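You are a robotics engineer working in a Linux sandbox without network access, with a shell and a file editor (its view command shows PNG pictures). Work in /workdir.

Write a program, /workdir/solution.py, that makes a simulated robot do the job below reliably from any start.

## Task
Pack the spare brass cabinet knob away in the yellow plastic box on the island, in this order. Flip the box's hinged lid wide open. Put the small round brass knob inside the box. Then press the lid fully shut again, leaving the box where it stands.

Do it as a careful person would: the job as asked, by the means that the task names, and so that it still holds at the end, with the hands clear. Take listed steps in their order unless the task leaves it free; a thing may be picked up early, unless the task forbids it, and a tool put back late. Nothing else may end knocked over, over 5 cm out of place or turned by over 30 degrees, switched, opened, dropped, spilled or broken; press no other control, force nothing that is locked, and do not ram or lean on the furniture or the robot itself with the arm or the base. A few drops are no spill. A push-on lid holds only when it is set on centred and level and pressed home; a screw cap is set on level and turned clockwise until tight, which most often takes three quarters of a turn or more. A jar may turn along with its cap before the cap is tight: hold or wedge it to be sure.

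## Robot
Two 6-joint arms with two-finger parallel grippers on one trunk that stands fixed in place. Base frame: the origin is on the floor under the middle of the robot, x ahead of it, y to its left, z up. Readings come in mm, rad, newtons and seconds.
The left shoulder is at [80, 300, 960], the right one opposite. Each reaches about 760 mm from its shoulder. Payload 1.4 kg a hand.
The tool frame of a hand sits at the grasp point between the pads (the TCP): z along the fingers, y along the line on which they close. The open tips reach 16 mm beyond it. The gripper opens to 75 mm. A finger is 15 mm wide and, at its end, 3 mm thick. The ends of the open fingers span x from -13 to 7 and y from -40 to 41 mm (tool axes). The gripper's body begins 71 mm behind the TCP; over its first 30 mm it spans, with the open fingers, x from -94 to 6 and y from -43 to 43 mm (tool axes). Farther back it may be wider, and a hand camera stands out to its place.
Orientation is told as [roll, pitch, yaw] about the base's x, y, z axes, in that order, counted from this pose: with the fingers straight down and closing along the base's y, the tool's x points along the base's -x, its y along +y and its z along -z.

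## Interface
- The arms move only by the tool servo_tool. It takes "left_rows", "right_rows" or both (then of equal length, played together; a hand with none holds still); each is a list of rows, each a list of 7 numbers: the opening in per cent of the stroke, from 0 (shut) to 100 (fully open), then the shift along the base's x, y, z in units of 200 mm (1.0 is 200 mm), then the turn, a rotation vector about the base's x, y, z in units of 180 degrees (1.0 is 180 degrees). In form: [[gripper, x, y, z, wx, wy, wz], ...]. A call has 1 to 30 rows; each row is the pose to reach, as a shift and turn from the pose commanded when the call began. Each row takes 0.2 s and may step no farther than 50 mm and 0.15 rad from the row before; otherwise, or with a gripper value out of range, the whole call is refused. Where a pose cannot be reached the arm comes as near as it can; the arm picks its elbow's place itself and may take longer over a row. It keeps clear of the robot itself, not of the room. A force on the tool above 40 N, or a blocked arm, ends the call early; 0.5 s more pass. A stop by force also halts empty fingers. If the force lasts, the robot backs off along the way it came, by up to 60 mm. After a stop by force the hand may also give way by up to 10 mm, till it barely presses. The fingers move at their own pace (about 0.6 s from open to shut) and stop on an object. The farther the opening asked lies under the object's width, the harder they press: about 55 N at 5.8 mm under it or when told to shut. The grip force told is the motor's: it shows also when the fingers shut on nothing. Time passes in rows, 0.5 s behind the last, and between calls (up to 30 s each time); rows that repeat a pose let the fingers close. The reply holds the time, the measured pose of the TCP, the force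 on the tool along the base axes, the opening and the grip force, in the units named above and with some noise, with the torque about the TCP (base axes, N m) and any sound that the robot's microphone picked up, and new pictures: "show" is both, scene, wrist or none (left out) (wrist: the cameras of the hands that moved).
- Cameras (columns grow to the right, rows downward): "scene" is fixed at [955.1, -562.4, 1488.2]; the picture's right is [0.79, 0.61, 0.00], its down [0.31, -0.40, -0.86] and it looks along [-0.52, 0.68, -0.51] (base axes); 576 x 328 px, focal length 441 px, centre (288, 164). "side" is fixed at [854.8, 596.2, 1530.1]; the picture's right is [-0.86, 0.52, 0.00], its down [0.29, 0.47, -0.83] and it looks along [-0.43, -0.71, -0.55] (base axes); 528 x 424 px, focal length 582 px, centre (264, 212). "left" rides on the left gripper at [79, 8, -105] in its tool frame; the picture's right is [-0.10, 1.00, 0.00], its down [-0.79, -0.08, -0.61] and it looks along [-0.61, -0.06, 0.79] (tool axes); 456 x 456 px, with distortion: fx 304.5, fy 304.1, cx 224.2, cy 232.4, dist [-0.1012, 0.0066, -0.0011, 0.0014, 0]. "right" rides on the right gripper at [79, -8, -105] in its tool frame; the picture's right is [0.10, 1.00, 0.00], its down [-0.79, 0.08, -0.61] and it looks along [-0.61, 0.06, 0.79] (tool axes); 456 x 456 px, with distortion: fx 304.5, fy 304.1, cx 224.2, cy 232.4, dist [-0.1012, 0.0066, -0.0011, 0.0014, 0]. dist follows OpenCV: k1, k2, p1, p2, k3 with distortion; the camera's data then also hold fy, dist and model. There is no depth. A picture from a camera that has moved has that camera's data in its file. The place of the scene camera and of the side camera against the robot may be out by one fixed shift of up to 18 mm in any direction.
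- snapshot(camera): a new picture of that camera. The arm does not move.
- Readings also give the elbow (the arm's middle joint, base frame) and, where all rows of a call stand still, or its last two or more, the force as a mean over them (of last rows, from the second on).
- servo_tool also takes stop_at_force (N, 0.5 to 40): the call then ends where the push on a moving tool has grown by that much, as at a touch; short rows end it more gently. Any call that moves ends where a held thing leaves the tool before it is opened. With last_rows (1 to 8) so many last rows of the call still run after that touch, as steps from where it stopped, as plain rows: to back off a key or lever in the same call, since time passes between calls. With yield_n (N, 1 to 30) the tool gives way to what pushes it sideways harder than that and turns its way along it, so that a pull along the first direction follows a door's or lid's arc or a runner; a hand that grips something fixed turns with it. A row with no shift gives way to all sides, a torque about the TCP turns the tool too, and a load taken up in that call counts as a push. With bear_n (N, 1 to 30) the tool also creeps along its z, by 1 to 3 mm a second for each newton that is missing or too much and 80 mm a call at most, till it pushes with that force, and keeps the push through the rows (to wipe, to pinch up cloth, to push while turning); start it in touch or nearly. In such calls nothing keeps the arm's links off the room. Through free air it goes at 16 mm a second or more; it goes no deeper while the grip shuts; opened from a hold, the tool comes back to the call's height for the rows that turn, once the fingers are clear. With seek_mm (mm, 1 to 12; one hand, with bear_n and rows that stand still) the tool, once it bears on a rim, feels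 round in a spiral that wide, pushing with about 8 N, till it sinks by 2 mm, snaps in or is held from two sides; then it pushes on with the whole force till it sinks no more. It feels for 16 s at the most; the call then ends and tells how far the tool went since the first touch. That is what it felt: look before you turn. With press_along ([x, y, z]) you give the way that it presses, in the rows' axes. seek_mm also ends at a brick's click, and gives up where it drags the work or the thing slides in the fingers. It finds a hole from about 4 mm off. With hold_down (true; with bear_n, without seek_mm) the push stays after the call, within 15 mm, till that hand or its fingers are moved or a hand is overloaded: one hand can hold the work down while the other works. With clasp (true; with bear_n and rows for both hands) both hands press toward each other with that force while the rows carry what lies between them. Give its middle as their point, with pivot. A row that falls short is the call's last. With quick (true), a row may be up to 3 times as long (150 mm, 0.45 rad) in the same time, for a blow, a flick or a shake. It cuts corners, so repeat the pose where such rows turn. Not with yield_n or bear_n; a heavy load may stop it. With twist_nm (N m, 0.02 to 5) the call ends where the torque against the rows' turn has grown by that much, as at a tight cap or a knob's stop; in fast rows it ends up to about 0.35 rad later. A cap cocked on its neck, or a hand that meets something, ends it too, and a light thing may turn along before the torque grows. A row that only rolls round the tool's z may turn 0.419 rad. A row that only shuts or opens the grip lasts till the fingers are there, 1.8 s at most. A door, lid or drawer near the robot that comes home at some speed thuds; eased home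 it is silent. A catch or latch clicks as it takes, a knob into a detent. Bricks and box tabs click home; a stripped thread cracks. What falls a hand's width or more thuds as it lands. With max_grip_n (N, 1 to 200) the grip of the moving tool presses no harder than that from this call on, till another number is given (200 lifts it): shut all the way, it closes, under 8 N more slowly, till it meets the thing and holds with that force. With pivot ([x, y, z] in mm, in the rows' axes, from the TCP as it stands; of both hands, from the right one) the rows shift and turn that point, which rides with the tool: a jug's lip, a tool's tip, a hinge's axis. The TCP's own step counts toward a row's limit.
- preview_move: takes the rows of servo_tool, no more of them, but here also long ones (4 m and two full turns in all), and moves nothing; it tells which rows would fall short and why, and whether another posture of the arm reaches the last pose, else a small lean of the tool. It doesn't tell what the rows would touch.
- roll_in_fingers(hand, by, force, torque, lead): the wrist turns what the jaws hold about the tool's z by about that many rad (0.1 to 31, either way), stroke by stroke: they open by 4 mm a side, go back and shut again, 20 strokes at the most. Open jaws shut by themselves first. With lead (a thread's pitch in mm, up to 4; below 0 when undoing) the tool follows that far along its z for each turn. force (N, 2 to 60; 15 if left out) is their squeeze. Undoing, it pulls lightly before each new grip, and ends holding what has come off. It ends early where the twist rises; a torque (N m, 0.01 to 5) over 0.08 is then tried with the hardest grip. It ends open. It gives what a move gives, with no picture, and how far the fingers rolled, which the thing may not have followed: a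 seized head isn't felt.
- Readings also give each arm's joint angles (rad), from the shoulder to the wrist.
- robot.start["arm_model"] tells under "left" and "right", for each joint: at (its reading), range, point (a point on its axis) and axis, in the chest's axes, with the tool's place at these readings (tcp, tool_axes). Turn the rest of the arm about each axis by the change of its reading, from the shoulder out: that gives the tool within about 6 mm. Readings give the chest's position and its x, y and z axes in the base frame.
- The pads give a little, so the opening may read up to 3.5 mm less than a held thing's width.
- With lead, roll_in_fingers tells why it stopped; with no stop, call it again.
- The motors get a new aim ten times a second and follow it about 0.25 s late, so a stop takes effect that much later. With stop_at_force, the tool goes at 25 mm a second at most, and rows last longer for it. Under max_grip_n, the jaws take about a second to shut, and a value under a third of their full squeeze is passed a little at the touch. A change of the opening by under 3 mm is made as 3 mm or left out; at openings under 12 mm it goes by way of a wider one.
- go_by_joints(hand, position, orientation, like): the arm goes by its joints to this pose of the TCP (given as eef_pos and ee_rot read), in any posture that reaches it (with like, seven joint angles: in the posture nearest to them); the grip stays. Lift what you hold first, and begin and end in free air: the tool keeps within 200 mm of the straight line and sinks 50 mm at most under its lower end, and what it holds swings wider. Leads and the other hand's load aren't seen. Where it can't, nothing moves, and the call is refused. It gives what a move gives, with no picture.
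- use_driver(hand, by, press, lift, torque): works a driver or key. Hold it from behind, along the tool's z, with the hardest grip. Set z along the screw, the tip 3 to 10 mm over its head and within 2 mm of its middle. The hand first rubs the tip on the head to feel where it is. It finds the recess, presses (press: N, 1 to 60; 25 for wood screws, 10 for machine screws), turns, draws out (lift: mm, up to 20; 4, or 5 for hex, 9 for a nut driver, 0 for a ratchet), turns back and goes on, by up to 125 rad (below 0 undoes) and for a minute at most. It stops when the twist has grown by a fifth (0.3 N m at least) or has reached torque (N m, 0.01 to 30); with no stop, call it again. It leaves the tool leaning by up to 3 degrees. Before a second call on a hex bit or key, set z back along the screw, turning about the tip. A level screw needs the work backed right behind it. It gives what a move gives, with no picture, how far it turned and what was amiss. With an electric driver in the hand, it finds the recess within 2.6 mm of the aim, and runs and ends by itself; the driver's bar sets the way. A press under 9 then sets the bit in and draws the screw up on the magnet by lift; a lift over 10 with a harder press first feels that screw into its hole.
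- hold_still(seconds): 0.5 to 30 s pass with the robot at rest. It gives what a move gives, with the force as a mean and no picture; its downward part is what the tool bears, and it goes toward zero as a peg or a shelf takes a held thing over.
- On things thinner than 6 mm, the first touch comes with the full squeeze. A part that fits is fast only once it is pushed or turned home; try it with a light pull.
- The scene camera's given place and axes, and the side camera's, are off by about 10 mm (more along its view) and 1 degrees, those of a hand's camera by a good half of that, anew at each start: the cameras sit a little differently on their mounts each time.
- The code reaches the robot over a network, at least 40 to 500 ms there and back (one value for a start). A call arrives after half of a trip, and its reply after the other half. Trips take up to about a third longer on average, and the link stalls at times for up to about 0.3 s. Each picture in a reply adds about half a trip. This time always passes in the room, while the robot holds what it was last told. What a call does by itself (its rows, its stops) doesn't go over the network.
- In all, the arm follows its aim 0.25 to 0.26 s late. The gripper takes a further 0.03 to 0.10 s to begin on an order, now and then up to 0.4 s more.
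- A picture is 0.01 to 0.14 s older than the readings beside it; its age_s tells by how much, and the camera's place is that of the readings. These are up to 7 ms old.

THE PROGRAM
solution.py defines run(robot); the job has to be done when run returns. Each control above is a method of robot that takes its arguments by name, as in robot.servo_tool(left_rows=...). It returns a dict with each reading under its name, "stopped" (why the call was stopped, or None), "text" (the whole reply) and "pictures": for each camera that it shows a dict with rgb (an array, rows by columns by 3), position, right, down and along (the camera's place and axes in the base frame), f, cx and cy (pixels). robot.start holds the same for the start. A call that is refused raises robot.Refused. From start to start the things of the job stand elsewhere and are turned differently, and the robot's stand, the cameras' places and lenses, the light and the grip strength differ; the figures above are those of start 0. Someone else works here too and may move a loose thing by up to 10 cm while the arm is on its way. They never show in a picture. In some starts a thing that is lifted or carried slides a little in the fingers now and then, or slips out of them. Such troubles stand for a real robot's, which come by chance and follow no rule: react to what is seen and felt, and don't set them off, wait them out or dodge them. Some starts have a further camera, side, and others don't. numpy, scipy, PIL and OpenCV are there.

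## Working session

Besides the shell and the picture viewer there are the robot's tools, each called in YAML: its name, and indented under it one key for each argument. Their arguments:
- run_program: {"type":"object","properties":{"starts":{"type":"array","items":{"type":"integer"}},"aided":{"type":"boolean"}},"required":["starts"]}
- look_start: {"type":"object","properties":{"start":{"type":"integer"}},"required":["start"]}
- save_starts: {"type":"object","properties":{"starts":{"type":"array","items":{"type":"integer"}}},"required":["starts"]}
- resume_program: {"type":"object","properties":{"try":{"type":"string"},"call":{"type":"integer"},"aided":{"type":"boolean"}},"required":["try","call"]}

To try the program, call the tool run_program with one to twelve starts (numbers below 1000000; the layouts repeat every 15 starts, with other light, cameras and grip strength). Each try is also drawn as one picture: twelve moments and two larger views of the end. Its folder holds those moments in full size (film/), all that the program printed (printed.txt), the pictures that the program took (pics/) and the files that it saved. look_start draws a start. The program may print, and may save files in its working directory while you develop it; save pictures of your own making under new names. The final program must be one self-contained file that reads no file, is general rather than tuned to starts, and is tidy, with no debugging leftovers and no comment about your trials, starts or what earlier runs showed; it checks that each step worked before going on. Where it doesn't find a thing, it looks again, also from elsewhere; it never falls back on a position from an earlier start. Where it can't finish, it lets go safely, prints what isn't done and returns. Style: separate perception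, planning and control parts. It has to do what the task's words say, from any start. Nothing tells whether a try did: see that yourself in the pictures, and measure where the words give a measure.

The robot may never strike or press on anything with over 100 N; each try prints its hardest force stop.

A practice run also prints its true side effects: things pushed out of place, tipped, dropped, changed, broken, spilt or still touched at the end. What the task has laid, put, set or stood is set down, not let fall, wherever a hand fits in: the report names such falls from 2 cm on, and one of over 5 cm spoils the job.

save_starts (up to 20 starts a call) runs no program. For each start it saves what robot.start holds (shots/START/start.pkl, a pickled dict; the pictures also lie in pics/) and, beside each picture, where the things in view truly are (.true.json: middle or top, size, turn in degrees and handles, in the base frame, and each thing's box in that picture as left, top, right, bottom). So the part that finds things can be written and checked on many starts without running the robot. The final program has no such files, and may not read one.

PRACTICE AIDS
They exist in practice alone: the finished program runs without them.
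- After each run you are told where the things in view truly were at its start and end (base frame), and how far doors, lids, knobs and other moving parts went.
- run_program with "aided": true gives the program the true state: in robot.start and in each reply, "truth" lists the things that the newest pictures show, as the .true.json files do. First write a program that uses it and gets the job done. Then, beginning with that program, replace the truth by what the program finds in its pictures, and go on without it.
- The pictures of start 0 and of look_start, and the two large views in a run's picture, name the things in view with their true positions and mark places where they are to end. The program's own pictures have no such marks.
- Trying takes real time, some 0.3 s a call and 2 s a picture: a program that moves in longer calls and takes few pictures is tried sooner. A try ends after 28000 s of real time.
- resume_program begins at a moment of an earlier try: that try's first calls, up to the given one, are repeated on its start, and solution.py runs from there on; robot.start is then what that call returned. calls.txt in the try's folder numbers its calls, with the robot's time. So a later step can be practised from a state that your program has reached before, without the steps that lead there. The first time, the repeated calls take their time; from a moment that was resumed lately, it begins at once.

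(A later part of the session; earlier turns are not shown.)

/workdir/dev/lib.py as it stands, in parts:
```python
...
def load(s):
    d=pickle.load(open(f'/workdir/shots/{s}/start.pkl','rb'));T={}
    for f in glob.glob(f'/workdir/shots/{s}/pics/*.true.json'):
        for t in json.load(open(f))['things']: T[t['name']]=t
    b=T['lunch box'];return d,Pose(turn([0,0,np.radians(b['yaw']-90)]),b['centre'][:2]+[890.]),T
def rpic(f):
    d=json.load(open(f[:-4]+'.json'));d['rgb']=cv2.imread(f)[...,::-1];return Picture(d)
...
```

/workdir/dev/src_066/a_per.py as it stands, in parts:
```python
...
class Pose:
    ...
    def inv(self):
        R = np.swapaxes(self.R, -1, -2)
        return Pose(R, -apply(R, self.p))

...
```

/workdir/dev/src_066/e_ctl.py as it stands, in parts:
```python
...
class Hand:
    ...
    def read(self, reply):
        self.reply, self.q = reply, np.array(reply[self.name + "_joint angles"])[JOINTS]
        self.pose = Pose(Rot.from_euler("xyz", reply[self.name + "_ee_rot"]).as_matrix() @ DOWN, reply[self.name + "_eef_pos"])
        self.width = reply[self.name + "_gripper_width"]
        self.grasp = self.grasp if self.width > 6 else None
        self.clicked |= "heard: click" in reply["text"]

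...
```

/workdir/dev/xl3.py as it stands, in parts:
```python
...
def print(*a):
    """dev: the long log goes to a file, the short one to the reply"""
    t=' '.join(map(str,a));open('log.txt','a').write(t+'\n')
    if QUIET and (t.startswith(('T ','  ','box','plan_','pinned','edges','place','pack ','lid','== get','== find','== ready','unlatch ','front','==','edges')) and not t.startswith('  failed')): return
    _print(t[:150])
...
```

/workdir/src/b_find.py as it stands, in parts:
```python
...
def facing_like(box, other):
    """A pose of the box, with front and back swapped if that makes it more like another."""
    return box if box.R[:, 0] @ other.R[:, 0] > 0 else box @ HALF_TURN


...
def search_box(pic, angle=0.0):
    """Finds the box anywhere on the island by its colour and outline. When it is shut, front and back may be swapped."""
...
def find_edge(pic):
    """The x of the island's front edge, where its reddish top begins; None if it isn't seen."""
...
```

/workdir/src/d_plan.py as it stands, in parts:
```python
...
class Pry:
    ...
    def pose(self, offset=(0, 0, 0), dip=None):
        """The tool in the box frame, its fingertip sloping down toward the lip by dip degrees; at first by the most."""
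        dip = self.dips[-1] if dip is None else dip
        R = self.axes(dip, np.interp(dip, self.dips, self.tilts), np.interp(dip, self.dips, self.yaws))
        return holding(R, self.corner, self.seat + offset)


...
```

```bash
cd /workdir && sed -n 331,640p src/f_job.py; cat dev/xl3.py
```

```text
        self.home = self.home or self.watched
        self.reach(hand, backstop.pose.shifted(backstop.AWAY), backstop.opening)
        self.move(hand, backstop.pose.shifted([-5, 0, 6]), within=1.5)
        hand.point = backstop.wall
        hand.line(hand.box @ backstop.pose.shifted([1, 0, 4]), 2).line(hand.box @ backstop.pose.shifted([1.5, 0, -1]), 2)
        hand.push(*backstop.load(1.5, 8), 5)
        self.play()
        log('pinned', hand.box.inv() @ hand.pose @ hand.point - backstop.pose @ hand.point, H=hand)

    def land_pry(self, hand, side, aside):
        """Sets the fingertip's corner against the lid just over the seam, checked by the hand's camera; gives the pry."""
        pry = need(plan_pry(hand.arm, hand.box, side)[1], "the arm doesn't reach the catch")
        self.reach(hand, pry.pose([18, 0, 8]))
        self.see_box(hand, near=True)
        pry = plan_pry(hand.arm, hand.box, side)[1] or pry
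        self.move(hand, pry.pose([9, 0, 4]), within=2)
        self.see_box(hand, near=True)
        hand.point, wanted, trim = pry.corner, np.array([0, side * aside, 2]), np.zeros(3)
        for slack in np.linspace(0, 1, 7):
            self.move(hand, pry.pose(wanted + trim + [2.5, 0, 0]), within=0.7)
            hand.line(hand.box @ pry.pose(wanted + trim), 2).push([-3.5, 0, 0], (0, 0, 0), 3)
            self.play()
            fit = fit_box(self.look(hand), hand.box, tilt=0.02, yaw=0.04)
            miss = fit.pose.inv() @ hand.pose @ pry.corner - pry.seat - wanted if fit and fit.support > 0.45 else np.zeros(3)
            log('  miss', miss * [1, pry.side, 1], pry.dips[-1], pry.yaws[-1], H=hand)
            if abs(miss[1]) < 1.3 + slack and abs(miss[2]) < 1.8 + slack:
                return pry
            trim -= 0.6 * np.clip(miss, -4, 4) * [0, 1, 1]
            hand.push((0, 0, 0), (0, 0, 0), 2)

    def twist_pry(self, front, back, pry, backstop, push):
        """Squeezes the box between the hands and twists the fingertip up under the lip, all in one call."""
        first = front.box.inv() @ front.arm.forward(front.goal) @ pry.corner - pry.seat
        front.push(push * np.array([-1, -backstop.skew, -0.19]), (0, 0, 0), 6)
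        back.push(*backstop.load(push - 2, 10), 6).wait(13)
        for dip in np.linspace(pry.dips[-1], pry.dips[0], 13)[1:]:
            front.step(front.arm.solve(front.box @ pry.pose(first - [0, 0, np.interp(dip, [-10, 10], [1, 0])], dip)))
        front.wait(1).push([-3, 0, 0], (0, 0, 0), 6)
        back.push(*backstop.load(1.5, 8), 6)
        self.play()

    def unlatch(self):
        """One hand holds the box from behind while the other pries the lid off its catch."""
        ways = need(plan_unlatching(self.arms, self.box) or None, "the arms don't reach the catch")
        ways = [way for way in ways if way[0] > ways[0][0] - 1]
        _, name, pry, backstop = ways[self.attempt // 2 % len(ways)]
        log('unlatch', name, pry.side, pry.tilts[3], pry.yaws[3], backstop.note[:48])
        front = self.hands[name]
        back = front.partner
        self.rest(front)
        self.view(back, backstop.pose, [-20, 0, 45], 30)
        self.check_front(back, self.see_box(back))
        backstop = need(plan_backstop(back.arm, back.box, pry, front.arm)[1], "the arm doesn't reach behind the box")
        self.hold_box(back, backstop)
        front.box = self.box
        self.view(front, pry.pose(), FRONT, OPEN)
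        self.check_front(front, self.see_box(front))
        for push, aside in ((19, 0), (22, -0.7), (25, 0.7)):
            landed = self.land_pry(front, pry.side, aside)
            if landed:
                pry = landed
                self.twist_pry(front, back, pry, backstop, push + min(self.attempt, 3))
            front.push((0, 0, 0), (0, 0, 0), 2).line(front.arm.forward(front.goal).shifted(front.box.R @ [20, 0, 8]), 4)
            self.play()
            self.reach(front, pry.pose([32, 0, 4], dip=pry.dips[-1] - 8))
            gap = gap_width(self.see_box(front, near=True), front.box)
            log('pried', push, gap, H=front)
            need(gap is not None, "the seam can't be seen")
            if gap > SHUT_GAP:
                self.angle = AJAR
                break
        back.opening += 6
        back.push((0, 0, 0), (0, 0, 0), 4).line(back.box @ backstop.pose.shifted(backstop.AWAY * 1.5), 5)
        self.play()
        self.rest(back)
        need(self.angle > 0, "the catch holds")

    def swing_open(self):
        """Lifts the unlatched lid over its dead point."""
        hand, way = self.choose(plan_opening)
        self.see_lid(hand, way.poses[0], [45, 0, 45])
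        if self.angle == AJAR:
            way = need(plan_opening(hand.arm, hand.box), "the arm doesn't reach the lip")
            self.reach(hand, way.poses[0])
            hand.settle(2)
            self.see_box(hand, near=True)
            self.move(hand, *way.poses[:6], step=3)
            log('  lifted', H=hand)
            self.move(hand, *way.poses[6:], step=10)
            log('  swung', H=hand)
            self.angle = WIDE
            self.back_off(hand, 90)
            fit = self.see_lid(hand, way.poses[0], [-30, 0, 70])
            if fit.angle < np.radians(92):
                raise Failed("the lid is not wide open")

    def open_lid(self):
        if self.attempt and self.angle == 0:
            self.ready_box()
        if self.is_shut() if self.attempt else self.angle == 0:
            self.unlatch()
        self.swing_open()
        need(self.angle == WIDE, "the lid is still latched")

    def come_down(self, hand, way, into_box):
        self.reach(hand, way.poses[0])
        if into_box:
            self.see_box(hand, near=True)
        self.move(hand, *way.poses[:-1], step=7, within=2)
        self.move(hand, way.poses[-1], step=7)

    def close_in(self, hand, picking):
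        """Brings the fingers down round the knob on the island, guided by the hand's camera; gives the way taken."""
        self.view(hand, picking.poses[0], hand.box.inv() @ self.knob, KNOB_GAP)
        self.see_knob(hand)
        for _ in range(3):
            box = levelled(hand.box, self.knob[2])
            picking = need(plan_picking(hand.arm, box, box.inv() @ self.knob, self.angle), "the arm doesn't reach the knob")
            self.go(hand, hand.arm.solve(box @ picking.poses[0]))
            if self.see_knob(hand) < 15:
                break
        for above, within, far in ((18, 6, 30), (0, 3, 15)):
            for _ in range(3):
                hand.line(holding(box.R @ picking.poses[0].R, picking.point, self.knob + [0, 0, above]), 7)
                self.play()
                hand.settle(2)
                if self.see_knob(hand) > far:
                    raise Failed("the knob has moved")
                log('  at knob', hand.pose @ picking.point - self.knob, H=hand)
                if norm(hand.pose @ picking.point - self.knob - [0, 0, above]) < within:
                    break
        return picking

    def grip(self, hand):
        """Shuts the fingers on the knob. If they have met its flared head instead of its foot, they take it a little higher."""
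        hand.wait(5, opening=0)
        self.play()
        log('  grip', hand.width, H=hand)
        if 19.5 < hand.width < 29.5:
            hand.wait(3, opening=KNOB_GAP).line(hand.arm.forward(hand.goal).shifted([0, 0, 4]), 2).wait(5, opening=0)
            self.play()
            log('  regrip', hand.width, H=hand)
        if not 8 < hand.width < 36:
            hand.wait(3, opening=KNOB_GAP)
            self.play()
            raise Failed("the fingers missed the knob")

    def pick_knob(self, hand, picking):
        """Takes the knob by its foot and lifts it."""
        self.rest(hand.partner)
        self.view(hand, picking.poses[0], [-20, 0, 50], KNOB_GAP)
        self.see_box(hand)
        if self.inside is None:
            picking = self.close_in(hand, picking)
        else:
            self.come_down(hand, picking, True)
        self.knob, self.inside, self.packed = None, None, False
        self.grip(hand)
        self.origin, hand.grasp = hand.pose @ picking.point, picking
        hand.line(hand.arm.forward(hand.goal).shifted([0, 0, CARRY]), 10)
        self.play()

    def set_down(self, hand, spots):
        """Carries the knob to the best of these spots of the box frame and lets go of it there."""
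        grasp, into_box = need(hand.grasp, "the knob has slipped out"), outside_wall(spots[0]) < 0
        way = need(plan_placing(hand.arm, hand.box, grasp, spots, self.angle), "the arm doesn't reach the place")
        log('place', way.note[:56])
        self.come_down(hand, way, into_box)
        log('  down', hand.width, H=hand)
        need(hand.grasp, "the knob has slipped out")
        hand.wait(4, opening=max(hand.width + 14, 35))
        hand.grasp, self.packed, self.knob = None, into_box, None if into_box else hand.box @ way.places[-1]
        self.play()
        self.move(hand, way.poses[0], step=10)

    def put_back(self, hand):
        self.set_down(hand, hand.box.inv() @ self.origin[None])

    def put_down(self, hand):
        """Lowers a knob that is still held onto whatever is under it, and lets go."""
        if hand.grasp:
            above = (hand.pose @ hand.grasp.point)[2] - self.origin[2]
            with contextlib.suppress(Stopped):
                hand.line(hand.pose.shifted([0, 0, -above]), 5).play(stop_at_force=12)
            hand.wait(4, opening=KNOB_GAP).grasp = None
            self.play()

    def ready_knob(self):
        """Finds the knob, and sets it nearer if it can't well be taken from where it lies into the open box."""
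        if self.knob is None and self.inside is None:
            need(self.find_knob(), "the knob is not to be seen")
        if self.inside is not None:
            return
        pic = self.anchored(self.glance(self.knob))
        closer = knob_on_island(pic, self.box, self.angle, self.knob)
        if closer is not None:
            self.knob = on_level(pic, pic.pixels(pic.place.inv() @ closer), TABLE_Z)
        log('  closer', self.knob, closer)
        direct = plan_packing(self.arms, self.box, self.knob_place())[0]
        if direct < 1:
            rating, name, picking, placing = plan_relay(self.arms, self.box, self.knob_place(), self.angle, self.edge)
            log('relay', direct, rating, name)
            if rating > direct + 0.3:
                hand, spot = self.hands[name], self.box @ placing.places[-1]
                self.pick_knob(hand, picking)
                self.set_down(hand, hand.box.inv() @ np.r_[spot[:2], self.origin[2]][None])
                self.see_knob(hand)

    def pack_knob(self):
        """Sets the knob on the open box's floor. One that has fallen in is set down anew, if the fingers fit round it."""
        if self.angle < 1:
            self.ready_knob()
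            self.open_lid()
        if self.packed and not (self.find_knob() and self.inside is None):
            return
        self.ready_knob()
        _, name, picking, _ = plan_packing(self.arms, self.box, self.knob_place())
        if self.inside is not None and (not name or self.attempt > 5):
            return
        if not name:
            if plan_relay(self.arms, self.box, self.knob_place(), AJAR, self.edge)[1]:
                self.tip_lid()
            else:
                self.no_knob_at, self.knob = self.no_knob_at + [self.knob], None
            raise Failed("no arm reaches the knob while the lid is open")
        hand = self.hands[name]
        log('pack', name, picking.note[:56])
        self.pick_knob(hand, picking)
        self.set_down(hand, FLOOR_SPOTS)
        if knob_in_box(self.look(hand), hand.box) is None:
            need(self.look_inside(), "the knob is not to be seen in the box")

    def tip_lid(self):
        """Draws the open lid over its dead point, from where it sinks onto its catch."""
        hand, way = self.choose(plan_closing)
        self.view(hand, way.poses[0], [-65, 0, 80], OPEN)
        self.see_box(hand)
        way = need(plan_closing(hand.arm, hand.box), "the arm doesn't reach behind the lid")
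        self.reach(hand, way.poses[0], 0)
        self.heard_click()
        self.move(hand, *way.poses[1:], step=7)
        log('  tipped', H=hand)
        self.back_off(hand, 60)

    def heard_click(self):
        """Whether there has been a click since this was last asked."""
        heard = any(hand.clicked for hand in self.hands.values())
        for hand in self.hands.values():
            hand.clicked = False
        return heard

    def press_lid(self):
        """Presses the lid's front down, harder each time, until the catch has clicked."""
        hand, way = self.choose(plan_pressing)
        self.see_lid(hand, way.poses[0], [20, 0, 50])
        need(self.angle < 1, "the lid has stayed open")
        way = need(plan_pressing(hand.arm, hand.box), "the arm doesn't reach the lid's front")
        self.reach(hand, way.poses[0], 0)
        self.move(hand, way.poses[1].shifted([0, 0, 3]))
        hand.point, self.angle, self.pressed = way.point, AJAR, True
        for force in (12, 17, 22, 27, 32, 36):
            hand.push([0, 0, -force], (0, 0, 0), 8).wait(3).push((0, 0, 0), (0, 0, 0), 6)
            self.play()
            log('  press', force, np.array(hand.reply[hand.name + '_wrist_force']), H=hand)
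            if self.heard_click():
                self.angle = 0.0
                break
        self.move(hand, way.poses[0], step=8)

    def is_shut(self):
        hand, way = self.choose(plan_opening)
        self.see_lid(hand, way.poses[0], [45, 0, 45])
        return self.angle == 0

    def shut_lid(self):
        if self.angle == WIDE:
            self.tip_lid()
        if not (self.pressed and self.is_shut()):
            self.press_lid()
            need(self.is_shut(), "the lid is not latched")
        self.rest()

    def keep_trying(self, step):
        """Runs a step until it works, getting clear and looking afresh after each failure."""
        for self.attempt in range(ATTEMPTS):
            try:
                if self.attempt and self.box:
                    self.find_box()
                step()
                return True
            except self.troubles as trouble:
                print(f"{step.__name__}: {trouble}")
                log('  failed', H=self.hands['left'])
                self.recover()
        return False


def run(robot):
    job = Job(robot)
    steps = [(job.get_ready, "raising the hands"), (job.find_box, "finding the box"), (job.ready_box, "reaching the box"),
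             (job.ready_knob, "finding the knob"), (job.open_lid, "opening the lid"), (job.pack_knob, "putting the knob in"),
             (job.shut_lid, "shutting the lid"), (job.restore_box, "leaving the box in its place")]
    for k, (step, _) in enumerate(steps):
        if not job.keep_trying(step):
            print("Not done:", ", ".join(words for _, words in steps[k:]))
            return
        log('==', step.__name__, job.hands['left'].reply['t'])
    print("Done: the knob is in the box and the lid is latched.")


np.set_printoptions(suppress=True,precision=1,linewidth=200)
def things(r):
    t=r.get('truth') or []
    if isinstance(t,dict): t=t['things']
    return {x['name']:x for x in t}
def tbox(r):
    b=things(r)['lunch box'];return Pose(turn([0,0,np.radians(b['yaw']-90)]),b['centre'][:2]+[890.])
B0=[];K0=[];VERBOSE=0
def tr(r):
    T=things(r);o=''
    if 'lunch box' in T:
        b=T['lunch box'];v=np.array(b['centre']+[b['yaw']],float)
        if not B0: B0.append(v)
        d=v-B0[0];o+=f" |box {d[0]:.0f},{d[1]:.0f},{d[2]:.0f} {(d[3]+180)%360-180:.0f}d"+(f" t{b['tilt']}" if b['tilt'] else '')
    if 'brass cabinet knob' in T:
        k=T['brass cabinet knob'];v=np.array(k['centre']+[k['tilt']],float)
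        if not K0 or norm(v-K0[-1])>1.5: K0.append(v);o+=' knob %d,%d,%d t%d'%tuple(v)
    if 'lunch box lid' in T: o+=f" lid {T['lunch box lid']['now']}"
    return o
def extra(r): return [ln[:90] for ln in r['text'].split('\n') if ln and not ln.startswith(('stop','left_','right_','chest','t:','left joints','right joints'))]
def wrench(H):
    qc=H.arm.solve(H.command);pose,P,A=H.arm.chain(H.q);J=np.cross(A,pose@H.point-P)/1000
    tau=STIFFNESS*(qc-H.q);w=1/(STIFFNESS*FRICTION)
    return np.linalg.lstsq(J*w[:,None],tau*w,rcond=None)[0]
def lead(h): return round(norm(h.command.p-h.pose.p))
def lid_now(H): return things(H.reply)['lunch box lid']['now']
def log(*a,H=None):
    print(*[round(float(x),2) if isinstance(x,(float,np.floating)) else x for x in a],*([tr(H.reply),*extra(H.reply)] if H else []))
def log_fit(h,F):
    if F is None: print('  NO FIT',h.name);return
    d=h.box.inv()@F.pose
    if F.support<0.62 or VERBOSE: print('  fit',h.name[0],'%.2f'%F.support,F.count,d.p,np.degrees(rotvec(d.R)),'%.1f'%np.degrees(F.angle))
def preview(*hands):
    rows={h.name+'_rows':[[float(np.clip(o/0.75,0,100)),*((p.p-h.command.p)/200).tolist(),*(rotvec(p.R@h.command.R.T)/np.pi).tolist()] for p,o in h.rows[:30]] for h in hands}
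    t=hands[0].robot.preview_move(**rows)['text']
    if not t.startswith('every row'): print('  PV',t[:250].replace('\n',' '))
def log_box(tag,b,h,*a):
    try:
        t=tbox(h.reply);e=t.inv()@b;log(tag,(b.p-t.p)[:2],np.degrees(rotvec(e.R)[2]),*a)
    except KeyError: log(tag,b.p,*a)
_print=print
def print(*a):
    """dev: the long log goes to a file, the short one to the reply"""
    t=' '.join(map(str,a));open('log.txt','a').write(t+'\n')
    if QUIET and (t.startswith(('T ','  ','box','plan_','pinned','edges','place','pack ','lid','== get','== find','== ready','unlatch ','front','==','edges')) and not t.startswith('  failed')): return
    _print(t[:150])
QUIET=1
def log_short(r,n,moving):
    for l in r['text'].split('\n'):
        if 'out of reach' in l: print('SHORT',r['t'],n,[h.name for h in moving],l[:5],l[52:])
_log_short=log_short
def log_short(r,n,moving):
    _log_short(r,n,moving)
    with open('trace.txt','a') as f:
        for h in moving:
            c=h.rows[min(n,len(h.rows))-1][0];end=len(h.rows)<=n
            qc=h.arm.solve(c)
            f.write(f"{r['t']:.1f} {h.name[0]} n{n} cmd-pose {c.p-h.pose.p} "+(f"goal-pose {h.arm.forward(h.goal).p-h.pose.p} " if end else '')+f"qc-q {np.round((qc-h.q)*1000).astype(int)} F {np.array(r[h.name+'_wrist_force'])} q {np.round(h.q,2).tolist()} {tr(r)}\n")
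```

```bash
cd /workdir && ls runs | tail -12; cat runs/071_start37/log.txt | cut -c1-170 | head -90; cat dev/lib.py dev/mm.py dev/ed.py; grep -h "^edges" runs/0[5-7]*/log.txt | wc -l; for d in runs/0[56-7]*; do echo -n "$d "; grep -h "^edges" $d/log.txt | head -1; done 2>/dev/null | awk 'NF>1' | tail -60
```

```text
070_start3
070_start5
070_start7
070_start9
071_start30
071_start34
071_start37
071_start43
071_start45
071_start55
071_start56
071_start57
edges [np.float64(400.0), np.float64(402.0)]
== get_ready 2.0
box [-0.9  1.6] 0.16 0.89 83 0.12 0.0
box [-4.4 -2.2] -0.9 0.93 99 0.64 0.0
== find_box 7.0
  ease 0.61
== ready_box 7.0
  peaks [(0.45, array([ 502., -324.,  890.])), (0.13, array([762.,  48., 890.]))]
  closer [ 508.9 -327.1  890. ] [ 513.1 -327.4  886.5]
relay 0.84 1.72 right
  at knob [-1.9 -4.7 16.9]  |box 0,0,0 0d lid -0.0
  at knob [ 0.7  1.2 -1.4]  |box 0,0,0 0d lid -0.0
  grip 16.6  |box 0,0,0 0d lid -0.0
place r 2.18 room 0.31 spare 49 clear 77 low 65 tilt 29 z [-0.
  down 16.5  |box 0,0,0 0d lid -0.0
== ready_knob 61.1
unlatch left 1 57.0 13.0 room 0.35 spare 34 lead 151 gap 67 w 44.0 skew 0
pinned [ 0.7 -0.  -5.9]  |box 0,0,1 0d lid -0.0
  miss [ 0.   1.4 -1.4] 21.0 13.0  |box 0,0,1 0d lid -0.0
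  miss [ 0.4  1.3 -1. ] 21.0 13.0  |box 0,0,1 0d lid -0.0
pried 19 3.69  |box -1,0,1 0d lid 2.4
plan_opening left r 1.45 room 0.24 spare 16 clear 39 low 40 tilt 72 z [-
lid 0.0 4.14  |box -1,0,1 0d lid 2.6
  lifted  |box 0,-1,1 0d lid 9.2
  swung  |box 2,-2,1 1d lid 105.0
lid 104.45 0.07  |box 2,-2,1 1d lid 105.0
== open_lid 150.9
  closer [463.  -66.1 890. ] [475.5 -58.8 878.5]
pack left r 3.02 room 0.49 spare 35 clear 70 low 58 tilt 35 z [-0.
  at knob [-1.   0.8 19.3]  |box 2,-2,1 1d lid 105.0
  at knob [-7.9  4.2  6.6]  |box 2,-2,1 1d lid 105.0
  at knob [ 0.2 -0.1 -1.1]  |box 2,-2,1 1d lid 105.0
  grip 0.0  |box 2,-2,1 1d lid 105.0 heard: thud, thud, thud
pack_knob: the fingers missed the knob
  failed  |box 2,-2,1 1d lid 105.0
box [-3.7 -3.6] 0.47 0.81 99 2.0 1.83
box [-0.5 -4.5] -2.41 0.83 76 2.0 1.83
  peaks [(0.05, array([712., 170., 890.]))]
  peaks [(0.12, array([798., 120., 890.])), (0.06, array([798., 366., 890.]))]
  inside 0.22 [-110.1  108.7    3.4] [-53.2  95.    9.5]
== pack_knob 206.3
plan_closing right r 1.42 room 0.59 spare 45 clear 8 low 47 tilt 90 z [ 0
  tipped  |box 2,-2,1 1d lid 2.6
plan_pressing left r 0.94 room 0.51 spare 37 clear 14 low 81 tilt 43 z [-
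lid 0.0 4.36  |box 2,-2,1 1d lid 2.6
  press 12 [-1.8  2.1 -1.8]  |box 2,-2,1 1d lid 2.5
  press 17 [-4.5  1.2 -0.2]  |box 2,-2,1 1d lid -0.0 heard: click
plan_opening left r 1.43 room 0.23 spare 14 clear 39 low 40 tilt 72 z [-
lid 0.0 0.57  |box 2,-2,1 1d lid -0.0
== shut_lid 270.5
box [-0.5  1.4] 0.22 0.95 87 2.0 0.0
box [-3.  -3.9] -0.66 0.96 103 2.0 0.0
  off [ 3.2 -0.3  0. ] -1.06
== restore_box 276.6
Done: the knob is in the box and the lid is latched.
import pickle,json,glob,time,sys
for f in sorted(glob.glob('/workdir/src/[a-d]_*.py')): exec(open(f).read())
np.set_printoptions(suppress=True,precision=2,linewidth=200)
def load(s):
    d=pickle.load(open(f'/workdir/shots/{s}/start.pkl','rb'));T={}
    for f in glob.glob(f'/workdir/shots/{s}/pics/*.true.json'):
        for t in json.load(open(f))['things']: T[t['name']]=t
    b=T['lunch box'];return d,Pose(turn([0,0,np.radians(b['yaw']-90)]),b['centre'][:2]+[890.]),T
def rpic(f):
    d=json.load(open(f[:-4]+'.json'));d['rgb']=cv2.imread(f)[...,::-1];return Picture(d)
def rmount(run,name):
    f=sorted(glob.glob(f'{run}/pics/*_{name}.png'))[1];return find_mount([rpic(f)],1 if name=='left' else -1,75)[0]
def log(*a,**k): print(*[round(float(x),2) if isinstance(x,(float,np.floating)) else x for x in a])
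def hpic(run,name,width):
    n=name.split('_')[1];M=rmount(run,n);pic=rpic(f'{run}/pics/{name}.png')
    pic.place=pic.place@mount(1 if n=='left' else -1).inv()@M;pic.hidden=gripper_mask(pic,M,width);return pic
VERBOSE=1
import sys,cv2,numpy as np,glob
# mm.py run cols size name...
run,c,S=sys.argv[1],int(sys.argv[2]),int(sys.argv[3]);ims=[]
for n in sys.argv[4:]:
    f=sorted(glob.glob(f'/workdir/runs/{run}/{n}*.png') if '/' in n else glob.glob(f'/workdir/runs/{run}/pics/{n}*.png'))[0]
    im=cv2.imread(f);k=S/max(im.shape[:2]);im=cv2.resize(im,None,fx=k,fy=k,interpolation=cv2.INTER_AREA if k<1 else cv2.INTER_CUBIC)
    t=np.zeros((S,S,3),np.uint8);t[:im.shape[0],:im.shape[1]]=im[:S,:S];cv2.putText(t,f.split('/')[-1][:-4],(2,12),0,0.45,(255,0,255),1);ims.append(t)
while len(ims)%c: ims.append(0*ims[0])
cv2.imwrite('/workdir/dev/m.png',np.vstack([np.hstack(ims[i:i+c]) for i in range(0,len(ims),c)]))
class F:
    def __init__(s,f): s.f='/workdir/src/'+f;s.s=open(s.f).read()
    def sub(s,a,b):
        assert a in s.s,a
        s.s=s.s.replace(a,b,1);s.save();return s
    def cut(s,a,b,new):
        i=s.s.index(a);j=s.s.index(b,i+1) if b else len(s.s)
        s.s=s.s[:i]+new+s.s[j:];s.save();return s
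    def save(s): open(s.f,'w').write(s.s)
103
runs/062_start27 edges [np.float64(334.0), np.float64(354.0)]
runs/063_start16 edges [np.float64(324.0), np.float64(324.0)]
runs/063_start18 edges [np.float64(328.0), np.float64(322.0)]
runs/063_start19 edges [np.float64(328.0), np.float64(320.0)]
runs/063_start20 edges [np.float64(370.0), np.float64(354.0)]
runs/063_start21 edges [np.float64(336.0), np.float64(342.0)]
runs/063_start23 edges [np.float64(336.0), np.float64(332.0)]
runs/063_start26 edges [np.float64(336.0), np.float64(338.0)]
runs/063_start27 edges [np.float64(334.0), np.float64(356.0)]
runs/063_start28 edges [np.float64(404.0), np.float64(410.0)]
runs/063_start30 edges [np.float64(408.0), np.float64(416.0)]
runs/064_start16 edges [np.float64(324.0), np.float64(324.0)]
runs/064_start18 edges [np.float64(328.0), np.float64(322.0)]
runs/064_start19 edges [np.float64(328.0), np.float64(320.0)]
runs/064_start21 edges [np.float64(336.0), np.float64(342.0)]
runs/064_start23 edges [np.float64(336.0), np.float64(330.0)]
runs/064_start26 edges [np.float64(336.0), np.float64(338.0)]
runs/064_start27 edges [np.float64(334.0), np.float64(354.0)]
runs/064_start30 edges [np.float64(410.0), np.float64(416.0)]
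runs/065_start18 edges [np.float64(328.0), np.float64(322.0)]
runs/065_start26 edges [np.float64(336.0), np.float64(336.0)]
runs/065_start27 edges [np.float64(334.0), np.float64(354.0)]
runs/065_start33 edges [np.float64(330.0), np.float64(328.0)]
runs/065_start38 edges [np.float64(336.0), np.float64(328.0)]
runs/065_start41 edges [np.float64(334.0), np.float64(338.0)]
runs/065_start42 edges [np.float64(332.0), np.float64(354.0)]
runs/066_start18 edges [np.float64(328.0), np.float64(322.0)]
runs/066_start27 edges [np.float64(334.0), np.float64(356.0)]
runs/066_start30 edges [np.float64(410.0), np.float64(416.0)]
runs/066_start38 edges [np.float64(336.0), np.float64(328.0)]
runs/066_start41 edges [np.float64(334.0), np.float64(338.0)]
runs/066_start46 edges [np.float64(328.0), np.float64(326.0)]
runs/066_start47 edges [np.float64(346.0), np.float64(332.0)]
runs/066_start49 edges [np.float64(324.0), np.float64(322.0)]
runs/066_start50 edges [np.float64(366.0), np.float64(354.0)]
runs/066_start52 edges [None, np.float64(340.0)]
runs/067_start1 edges [np.float64(328.0), np.float64(326.0)]
runs/067_start13 edges [np.float64(402.0), np.float64(402.0)]
runs/067_start4 edges [np.float64(330.0), np.float64(320.0)]
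runs/068_start1 edges [np.float64(328.0), np.float64(326.0)]
runs/068_start13 edges [np.float64(402.0), np.float64(402.0)]
runs/068_start4 edges [np.float64(330.0), np.float64(320.0)]
runs/069_start1 edges [np.float64(328.0), np.float64(326.0)]
runs/069_start12 edges [np.float64(334.0), np.float64(352.0)]
runs/069_start13 edges [np.float64(402.0), np.float64(402.0)]
runs/069_start14 edges [np.float64(376.0), np.float64(358.0)]
runs/070_start10 edges [np.float64(334.0), np.float64(326.0)]
runs/070_start27 edges [np.float64(334.0), np.float64(354.0)]
runs/070_start3 edges [np.float64(332.0), np.float64(320.0)]
runs/070_start5 edges [np.float64(368.0), np.float64(358.0)]
runs/070_start7 edges [np.float64(398.0), None]
runs/070_start9 edges [np.float64(380.0), np.float64(356.0)]
runs/071_start30 edges [np.float64(410.0), np.float64(416.0)]
runs/071_start34 edges [np.float64(326.0), np.float64(320.0)]
runs/071_start37 edges [np.float64(400.0), np.float64(402.0)]
runs/071_start43 edges [np.float64(402.0), np.float64(408.0)]
runs/071_start45 edges [np.float64(406.0), np.float64(416.0)]
runs/071_start55 edges [np.float64(334.0), np.float64(322.0)]
runs/071_start56 edges [np.float64(332.0), np.float64(338.0)]
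runs/071_start57 edges [np.float64(334.0), np.float64(356.0)]
```

```bash
cd /workdir && ls runs/071_start37/pics | tr '\n' ' '; grep -n "" runs/071_start37/calls.txt | sed -n '1,200p' | cut -c1-90 | awk -F'[: ]+' '{print}' | grep -n "" | sed -n '95,150p' | cut -d: -f3-
```

```text
000_left.json 000_left.png 000_right.json 000_right.png 000_scene.json 000_scene.png 000_side.json 000_side.png 002_left.json 002_left.png 003_right.json 003_right.png 004_scene.json 004_scene.png 006_left.json 006_left.png 009_scene.json 009_scene.png 011_right.json 011_right.png 014_right.json 014_right.png 016_right.json 016_right.png 019_right.json 019_right.png 021_right.json 021_right.png 027_right.json 027_right.png 033_right.json 033_right.png 044_right.json 044_right.png 047_right.json 047_right.png 058_left.json 058_left.png 060_left.json 060_left.png 062_left.json 062_left.png 066_left.json 066_left.png 071_left.json 071_left.png 077_left.json 077_left.png 084_left.json 084_left.png 090_left.json 090_left.png 097_left.json 097_left.png 102_right.json 102_right.png 106_left.json 106_left.png 108_left.json 108_left.png 110_left.json 110_left.png 114_left.json 114_left.png 116_left.json 116_left.png 118_left.json 118_left.png 124_scene.json 124_scene.png 126_left.json 126_left.png 128_scene.json 128_scene.png 129_side.json 129_side.png 131_left.json 131_left.png 135_right.json 135_right.png 143_left.json 143_left.png 152_left.json 152_left.png 155_scene.json 155_scene.png 157_left.json 157_left.png 95 184.8 s snapshot
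96 187.0 s servo_tool
97 189.0 s servo_tool
98 191.6 s servo_tool
99 195.9 s servo_tool
100 195.9 s snapshot
101 198.8 s servo_tool
102 198.9 s snapshot
103 201.9 s servo_tool
104 202.1 s snapshot
105 202.6 s snapshot
106 206.3 s servo_tool
107 206.3 s snapshot
108 210.8 s servo_tool
109 216.3 s servo_tool
110 216.4 s snapshot
111 223.7 s servo_tool
112 224.4 s servo_tool
113 230.0 s servo_tool
114 232.3 s servo_tool
115 237.7 s servo_tool
116 241.3 s servo_tool
117 241.4 s snapshot
118 243.8 s servo_tool
119 245.8 s servo_tool
120 249.8 s servo_tool
121 253.7 s servo_tool
122 255.1 s servo_tool
123 261.9 s servo_tool
124 262.0 s snapshot
125 269.5 s servo_tool
126 270.5 s servo_tool
127 270.6 s snapshot
128 273.5 s servo_tool
129 273.6 s snapshot
130 276.6 s servo_tool
```

```bash
cd /workdir && python3 dev/mm.py 071_start37 4 380 002_left 003_right 033_right 102_right 106_left 108_left 110_left 114_left 116_left 118_left 124_scene 131_left; grep -E "^1(6|7|8)[0-9]\." runs/071_start37/trace.txt | cut -c1-200
```

```text
161.8 l n30 cmd-pose [-2.1  2.3  3.8] qc-q [ -5 -13   0   5   5   1] F [ 0.   0.1 -1.2] q [-0.19, -0.02, 1.64, 1.24, 1.57, -0.02]  |box 2,-2,1 1d lid 105.0
162.7 l n2 cmd-pose [-1.5  2.   4.3] goal-pose [-0.4 -0.4 -1.3] qc-q [ -5 -10  -6   7   4   2] F [ 1.  -0.9 -2.7] q [-0.2, -0.03, 1.63, 1.27, 1.58, 0.01]  |box 2,-2,1 1d lid 105.0
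165.4 r n10 cmd-pose [-2.4  0.6  3.7] goal-pose [ 0.7 -0.3 -1.4] qc-q [ 5 -9 -6  4 -1  1] F [-0.5 -0.2 -2.6] q [0.52, -0.19, 1.51, 1.4, 1.56, -0.0]  |box 2,-2,1 1d lid 105.0
170.7 r n10 cmd-pose [ 0.  -1.6 -4.4] goal-pose [0.  1.  1.2] qc-q [-4  5 13 -9  4  5] F [0.8 0.8 0.7] q [-0.2, -0.02, 1.64, 1.27, 1.58, 0.01]  |box 2,-2,1 1d lid 105.0
174.0 l n13 cmd-pose [ 1.2 -2.8 -3.5] goal-pose [-1.3  1.8 -2.5] qc-q [  3  14 -10   0  -9   1] F [-3.8  0.7 -0.9] q [0.26, 0.72, 0.8, 1.03, 1.34, 0.0]  |box 2,-2,1 1d lid 105.0
176.7 l n7 cmd-pose [-1.1  2.3  7. ] goal-pose [-0.   2.9  4.5] qc-q [  1 -23  16  -7   8  -6] F [ 4.4 -3.3  1.1] q [0.64, 0.63, 1.05, 0.86, 1.53, -0.08]  |box 2,-2,1 1d lid 105.0
178.9 l n6 cmd-pose [ 2.3 -3.2 -2.8] goal-pose [ 0.5  0.8 -2. ] qc-q [  4  16 -12  -6  12  12] F [-5.4  4.8 -1.3] q [0.77, 0.68, 0.99, 0.83, 1.76, 0.25]  |box 2,-2,1 1d lid 105.0
181.0 l n6 cmd-pose [ 0.2 -0.9  7.4] goal-pose [ 1.6 -0.1  4.6] qc-q [  4 -14   0  -2  12  12] F [ 6.2 -5.8  0.9] q [0.77, 0.67, 1.18, 0.65, 1.76, 0.25]  |box 2,-2,1 1d lid 105.0
182.1 l n3 cmd-pose [ 0.1 -0.9  9.9] goal-pose [-0.2  0.2 -0.4] qc-q [  4 -17  -4   2   8   8] F [ 0.8 -1.8 -1.9] q [0.77, 0.67, 1.17, 0.66, 1.77, 0.26]  |box 2,-2,1 1d lid 105.0
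183.6 l n3 cmd-pose [-1.6  1.  -8.2] goal-pose [-0.8 -0.2  0.5] qc-q [  2   7  17 -12   2   0] F [ 0.5 -1.4  2.7] q [0.77, 0.69, 1.22, 0.6, 1.77, 0.26]  |box 2,-2,1 1d lid 105.0
184.8 l n2 cmd-pose [ 3.6 -1.8 -1.9] goal-pose [ 0.1 -0.8 -0.4] qc-q [ -4  18 -21   2  -9  -5] F [-4.   4.1 -0.5] q [0.76, 0.72, 1.19, 0.59, 1.76, 0.26]  |box 2,-2,1 1d lid 105.0
187.0 l n5 cmd-pose [ 1.7 -0.2 -4.1] goal-pose [-1.8  0.8 -2.6] qc-q [ -4  16 -16   7  -9   0] F [-4.5  3.2 -1.1] q [0.76, 0.72, 1.19, 0.58, 1.76, 0.25]  |box 2,-2,1 1d knob 617,-61,18 t171 lid 105.0
189.0 l n3 cmd-pose [ 2.1  0.2 -4.2] goal-pose [-1.4  1.2 -2.7] qc-q [ -4  18 -18   9  -9   0] F [ 1.7 -0.9  0.2] q [0.76, 0.72, 1.19, 0.58, 1.76, 0.25]  |box 2,-2,1 1d knob 617,-75,13 t109 lid 105.0
```

View /workdir/dev/m.png

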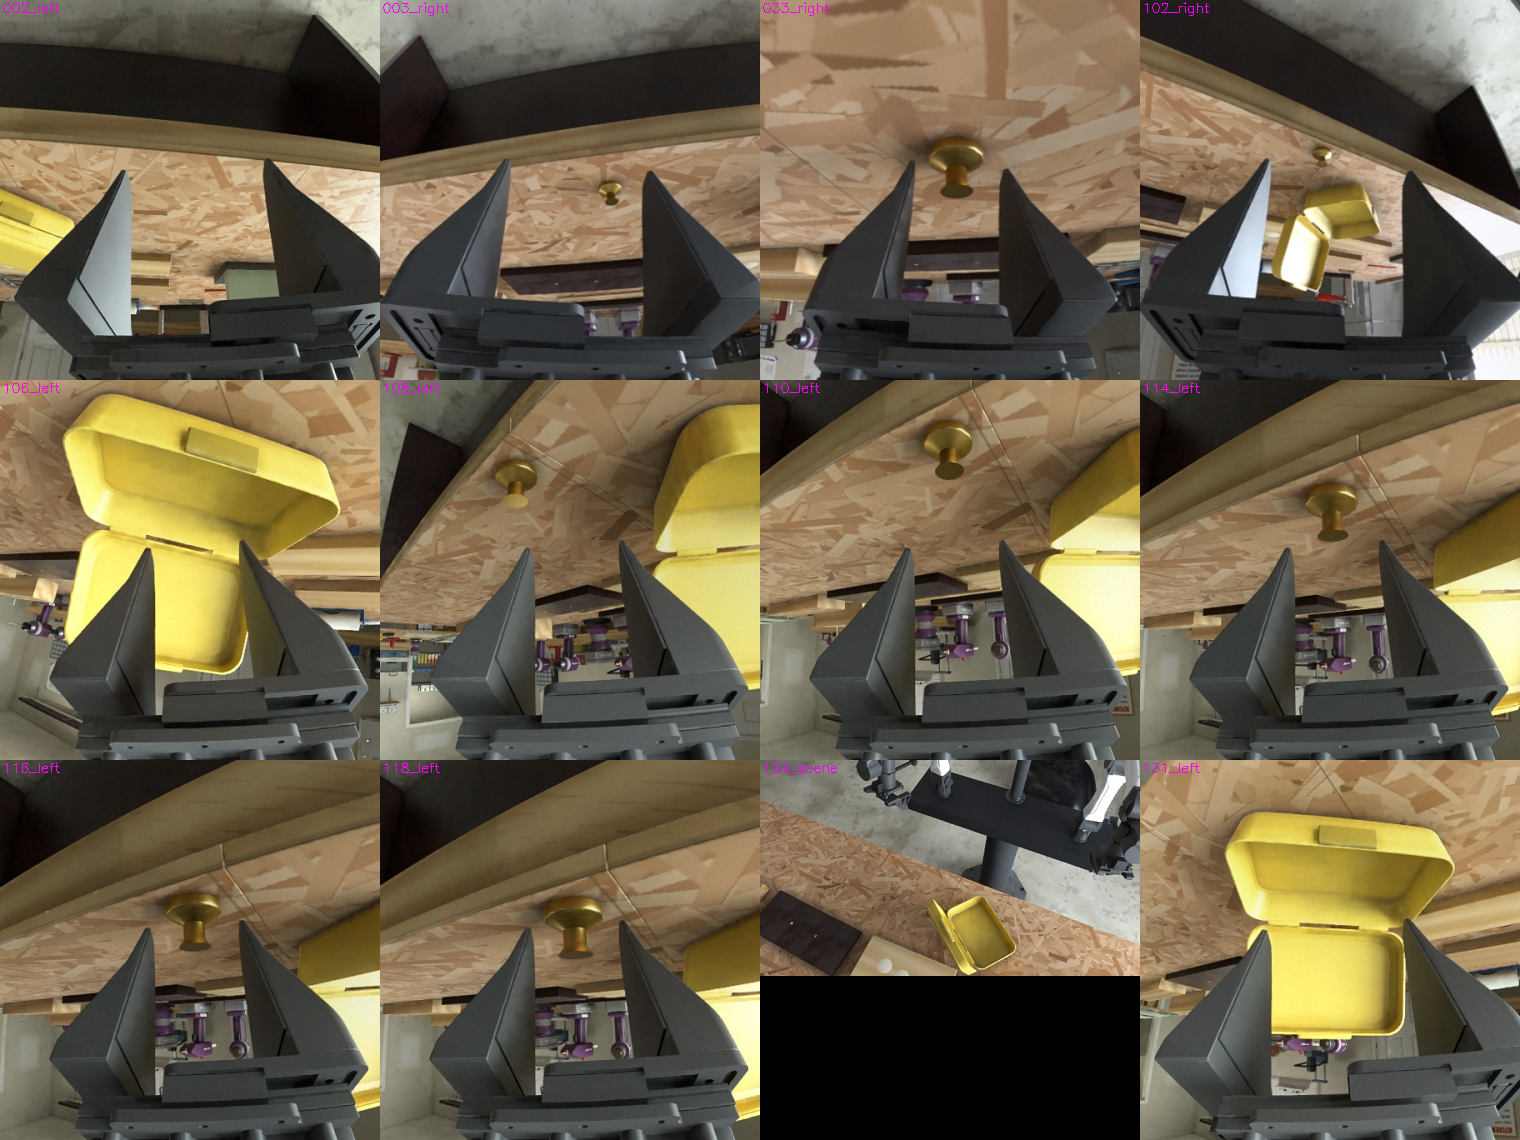

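```bash
cd /workdir && cat > dev/s25.py <<'E'
exec(open('/workdir/dev/lib.py').read())
VERBOSE=0
seen=set()
for run in sorted(glob.glob('runs/0[6-7]*'))[::-1]:
    s=int(run.split('start')[1])
    if s in seen or '069' in run or '070' in run: continue
    fs=sorted(glob.glob(run+'/pics/*_scene.png'))
    if len(fs)<2: continue
    seen.add(s)
    pic=rpic(fs[1]);e0=find_edge(pic)
    d,b,T=load(s%15)
    fit=search_box(pic)
    P=pic.place
    pic.place=b@facing_like(fit.pose,b).inv()@pic.place if fit else pic.place
    print(s%15,s,e0,find_edge(pic),P.p.round(),(b.p-fit.pose.p).round() if fit else None, 'box',b.p[0])
E
python3 dev/s25.py | sort -n; cut -c1-170 runs/071_start43/log.txt | sed -n 1,75p
```

```text
0 30 460.0 454.0 [1006. -358. 1640.] [ 4. 10. 12.] box 601.0
0 45 None None [ 253. -642. 1518.] [-0. 14. 11.] box 601.0
1 1 None None [ 163.  538. 1685.] None box 489.0
1 16 318.0 338.0 [  36.  473. 1683.] [15. 19. 14.] box 489.0
1 46 340.0 350.0 [ 931.   -4. 1718.] [19. -4. 15.] box 489.0
2 47 None None [ 187. -457. 1725.] [-4. -9. 18.] box 510.0
3 18 368.0 350.0 [ 934.  465. 1527.] [ -3. -11.  16.] box 493.0
3 3 370.0 354.0 [ 676. -660. 1494.] [-13.   0.   9.] box 493.0
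3 33 370.0 354.0 [ 956. -640. 1910.] [-10.   5.  11.] box 493.0
4 19 356.0 342.0 [  98. -430. 1713.] [-17.  10.  14.] box 440.0
4 34 342.0 344.0 [ 228.  443. 1746.] [-2.  5. 15.] box 440.0
4 4 338.0 354.0 [ 599.  638. 1532.] [18. 22. 21.] box 440.0
4 49 None 340.0 [ 141.  590. 1581.] [-4. -9.  6.] box 440.0
5 20 392.0 None [ 163. -419. 1746.] [ -5. -15.  17.] box 536.0
5 50 404.0 400.0 [ 771. -353. 1774.] [-2. -9.  1.] box 536.0
6 21 None 332.0 [  24. -451. 1640.] [-11. -16.  14.] box 515.0
7 37 464.0 452.0 [ 955.  136. 1771.] [ 1. -2. 21.] box 622.0
7 52 444.0 448.0 [ 827.  554. 1590.] [ 8. 12. 10.] box 622.0
8 23 328.0 348.0 [ 365. -487. 1733.] [20.  7.  0.] box 454.0
8 38 344.0 340.0 [  28.  687. 1950.] [ 5. 12.  7.] box 454.0
10 55 340.0 340.0 [ -44. -569. 1995.] [ 1. 12. -2.] box 520.0
11 26 332.0 None [ 180.  440. 1734.] [  7. -10.  17.] box 516.0
11 41 None None [ 205. -471. 1725.] [14. 10. 27.] box 516.0
11 56 380.0 354.0 [ 429.  709. 1506.] [-24. -15.  15.] box 516.0
12 27 324.0 348.0 [ 778. -404. 1737.] [28. 18.  9.] box 519.0
12 42 362.0 354.0 [1261.  243. 1878.] [ 2. 29.  7.] box 519.0
12 57 334.0 352.0 [ 795.  454. 1663.] [ 24. -13.  16.] box 519.0
13 13 438.0 450.0 [ 267. -518. 1676.] [11.  5. 11.] box 591.0
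13 28 None 442.0 [ 203. -377. 1749.] [ 5. -1. -3.] box 591.0
13 43 None None [ 172.  514. 1628.] [ 7.  9. 19.] box 591.0
edges [np.float64(402.0), np.float64(408.0)]
== get_ready 2.1
box [-9.8 -5.9] 0.21 0.83 50 0.13 0.0
box [-3.1 -1.2] -1.79 0.9 79 0.71 0.0
== find_box 8.7
  ease 0.62
== ready_box 8.7
  peaks [(0.36, array([640., -94., 890.])), (0.18, array([ 330., -292.,  890.]))]
  closer [643.8 -92.1 890. ] [688.  -77.6 865.5]
== ready_knob 17.2
unlatch left 1 57.0 13.0 room 0.47 spare 45 lead 149 gap 66 w 36.0 skew 0
pinned [-0.1 -0.9 -5.1]  |box 0,0,1 0d lid -0.0
  miss [-0.1  0.8 -1.7] 21.0 13.0  |box 0,0,1 0d lid -0.0
pried 19 3.4  |box 1,0,1 0d lid 2.4
plan_opening left r 1.84 room 0.37 spare 25 clear 39 low 42 tilt 70 z [-
lid 0.0 3.89  |box 1,0,1 0d lid 2.6
  lifted  |box 3,-1,1 0d lid 9.7
  swung  |box 3,-1,1 0d lid 105.0
lid 103.9 0.07  |box 3,-1,1 0d lid 105.0
== open_lid 115.6
  closer [687.4 -78.3 890. ] [706.9 -71.3 879.6]
relay -inf -inf None
plan_closing right r 1.37 room 0.47 spare 33 clear 13 low 20 tilt 99 z [-
  tipped  |box 3,-1,1 0d lid -0.0 heard: click
pack_knob: no arm reaches the knob while the lid is open
  failed  |box 3,-1,1 0d lid -0.0
box [-6.3 -8.6] 0.15 0.95 57 1.42 0.05
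box [-1.5 -3.3] -1.41 0.94 84 1.99 0.05
  closer [647.  -93.5 890. ] [685.6 -79.9 868.5]
plan_opening left r 1.97 room 0.45 spare 31 clear 39 low 42 tilt 70 z [-
lid 0.0 0.48  |box 3,-1,1 0d lid -0.0
unlatch left 1 57.0 13.0 room 0.43 spare 42 lead 150 gap 66 w 36.0 skew 0
pinned [-1.5 -1.  -4.9]  |box 3,-1,1 0d lid -0.0
  miss [-0.3  2.3 -1.1] 21.0 13.0  |box 3,-1,1 0d lid -0.0
  miss [-0.1  1.5 -1.3] 21.0 13.0  |box 3,-1,1 0d lid -0.0
  miss [ 0.6  0.6 -1.2] 21.0 13.0  |box 3,-1,1 0d lid -0.0
pried 19 3.42  |box 4,-1,1 -1d lid 2.4
plan_opening left r 1.75 room 0.31 spare 20 clear 39 low 42 tilt 70 z [-
lid 0.0 3.87  |box 3,-1,1 -1d lid 2.6
  lifted  |box 6,-2,1 0d lid 9.9
  swung  |box 6,-2,1 0d lid 105.0
lid 103.8 0.07  |box 6,-2,1 0d lid 105.0
  closer [687.6 -77.6 890. ] [689.7 -76.8 888.8]
relay -inf -inf None
plan_closing right r 1.36 room 0.49 spare 35 clear 12 low 23 tilt 89 z [-
  tipped  |box 6,-2,1 -1d lid -0.0 heard: click
pack_knob: no arm reaches the knob while the lid is open
  failed  |box 6,-2,1 -1d lid -0.0
box [-7.9 -7.3] 0.34 0.93 56 2.0 0.05
box [-1.5 -2. ] -1.26 0.94 83 2.0 0.05
  closer [645.6 -93.1 890. ] [683.1 -80.3 869. ]
plan_opening right r 1.00 room 0.20 spare 13 clear 29 low 43 tilt 70 z [-
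lid 0.0 0.73  |box 6,-2,1 -1d lid -0.0
unlatch left 1 57.0 13.0 room 0.42 spare 41 lead 150 gap 65 w 36.0 skew 0
pinned [ 0.4 -2.  -5.4]  |box 6,-1,1 -1d lid -0.0
  miss [-0.1  1.6 -1.1] 21.0 13.0  |box 6,-1,1 -1d lid -0.0
  miss [ 0.1  0.2 -1.8] 21.0 13.0  |box 6,-1,1 -1d lid -0.0
pried 19 3.34  |box 7,-1,1 -1d lid 2.3
plan_opening right r 0.96 room 0.23 spare 17 clear 31 low 40 tilt 72 z [-
lid 0.0 4.35  |box 7,-1,1 -1d lid 2.6
  lifted  |box 18,-6,1 0d lid 7.2
  swung  |box 31,-12,1 2d lid 105.0
lid 109.02 0.01  |box 31,-12,1 2d lid 105.0
  closer [650.6 -83.  890. ] [685.6 -70.3 869.3]
pack right r 2.48 room 0.49 spare 35 clear 20 low 6 tilt 56 z [-0.3
  at knob [-4.4 -7.1 22.6]  |box 31,-12,1 2d lid 105.0
  at knob [ 2.3  2.4 14. ]  |box 31,-12,1 2d lid 105.0
  at knob [2.5 3.  2.2]  |box 31,-12,1 2d lid 105.0
  at knob [ 1.4  5.6 -5.6]  |box 31,-12,1 2d lid 105.0
  at knob [-4.8 -3.4  1.8]  |box 31,-12,1 2d lid 105.0
  grip 16.3  |box 31,-12,1 2d lid 105.0
place r 1.27 room 0.35 spare 23 clear 14 low 12 tilt 54 z [-0.
  down 16.3  |box 31,-12,1 2d lid 105.0
  inside 0.26 [-5.5 25.1  3.4] [-0.  27.7  4.6]
== pack_knob 548.0
```

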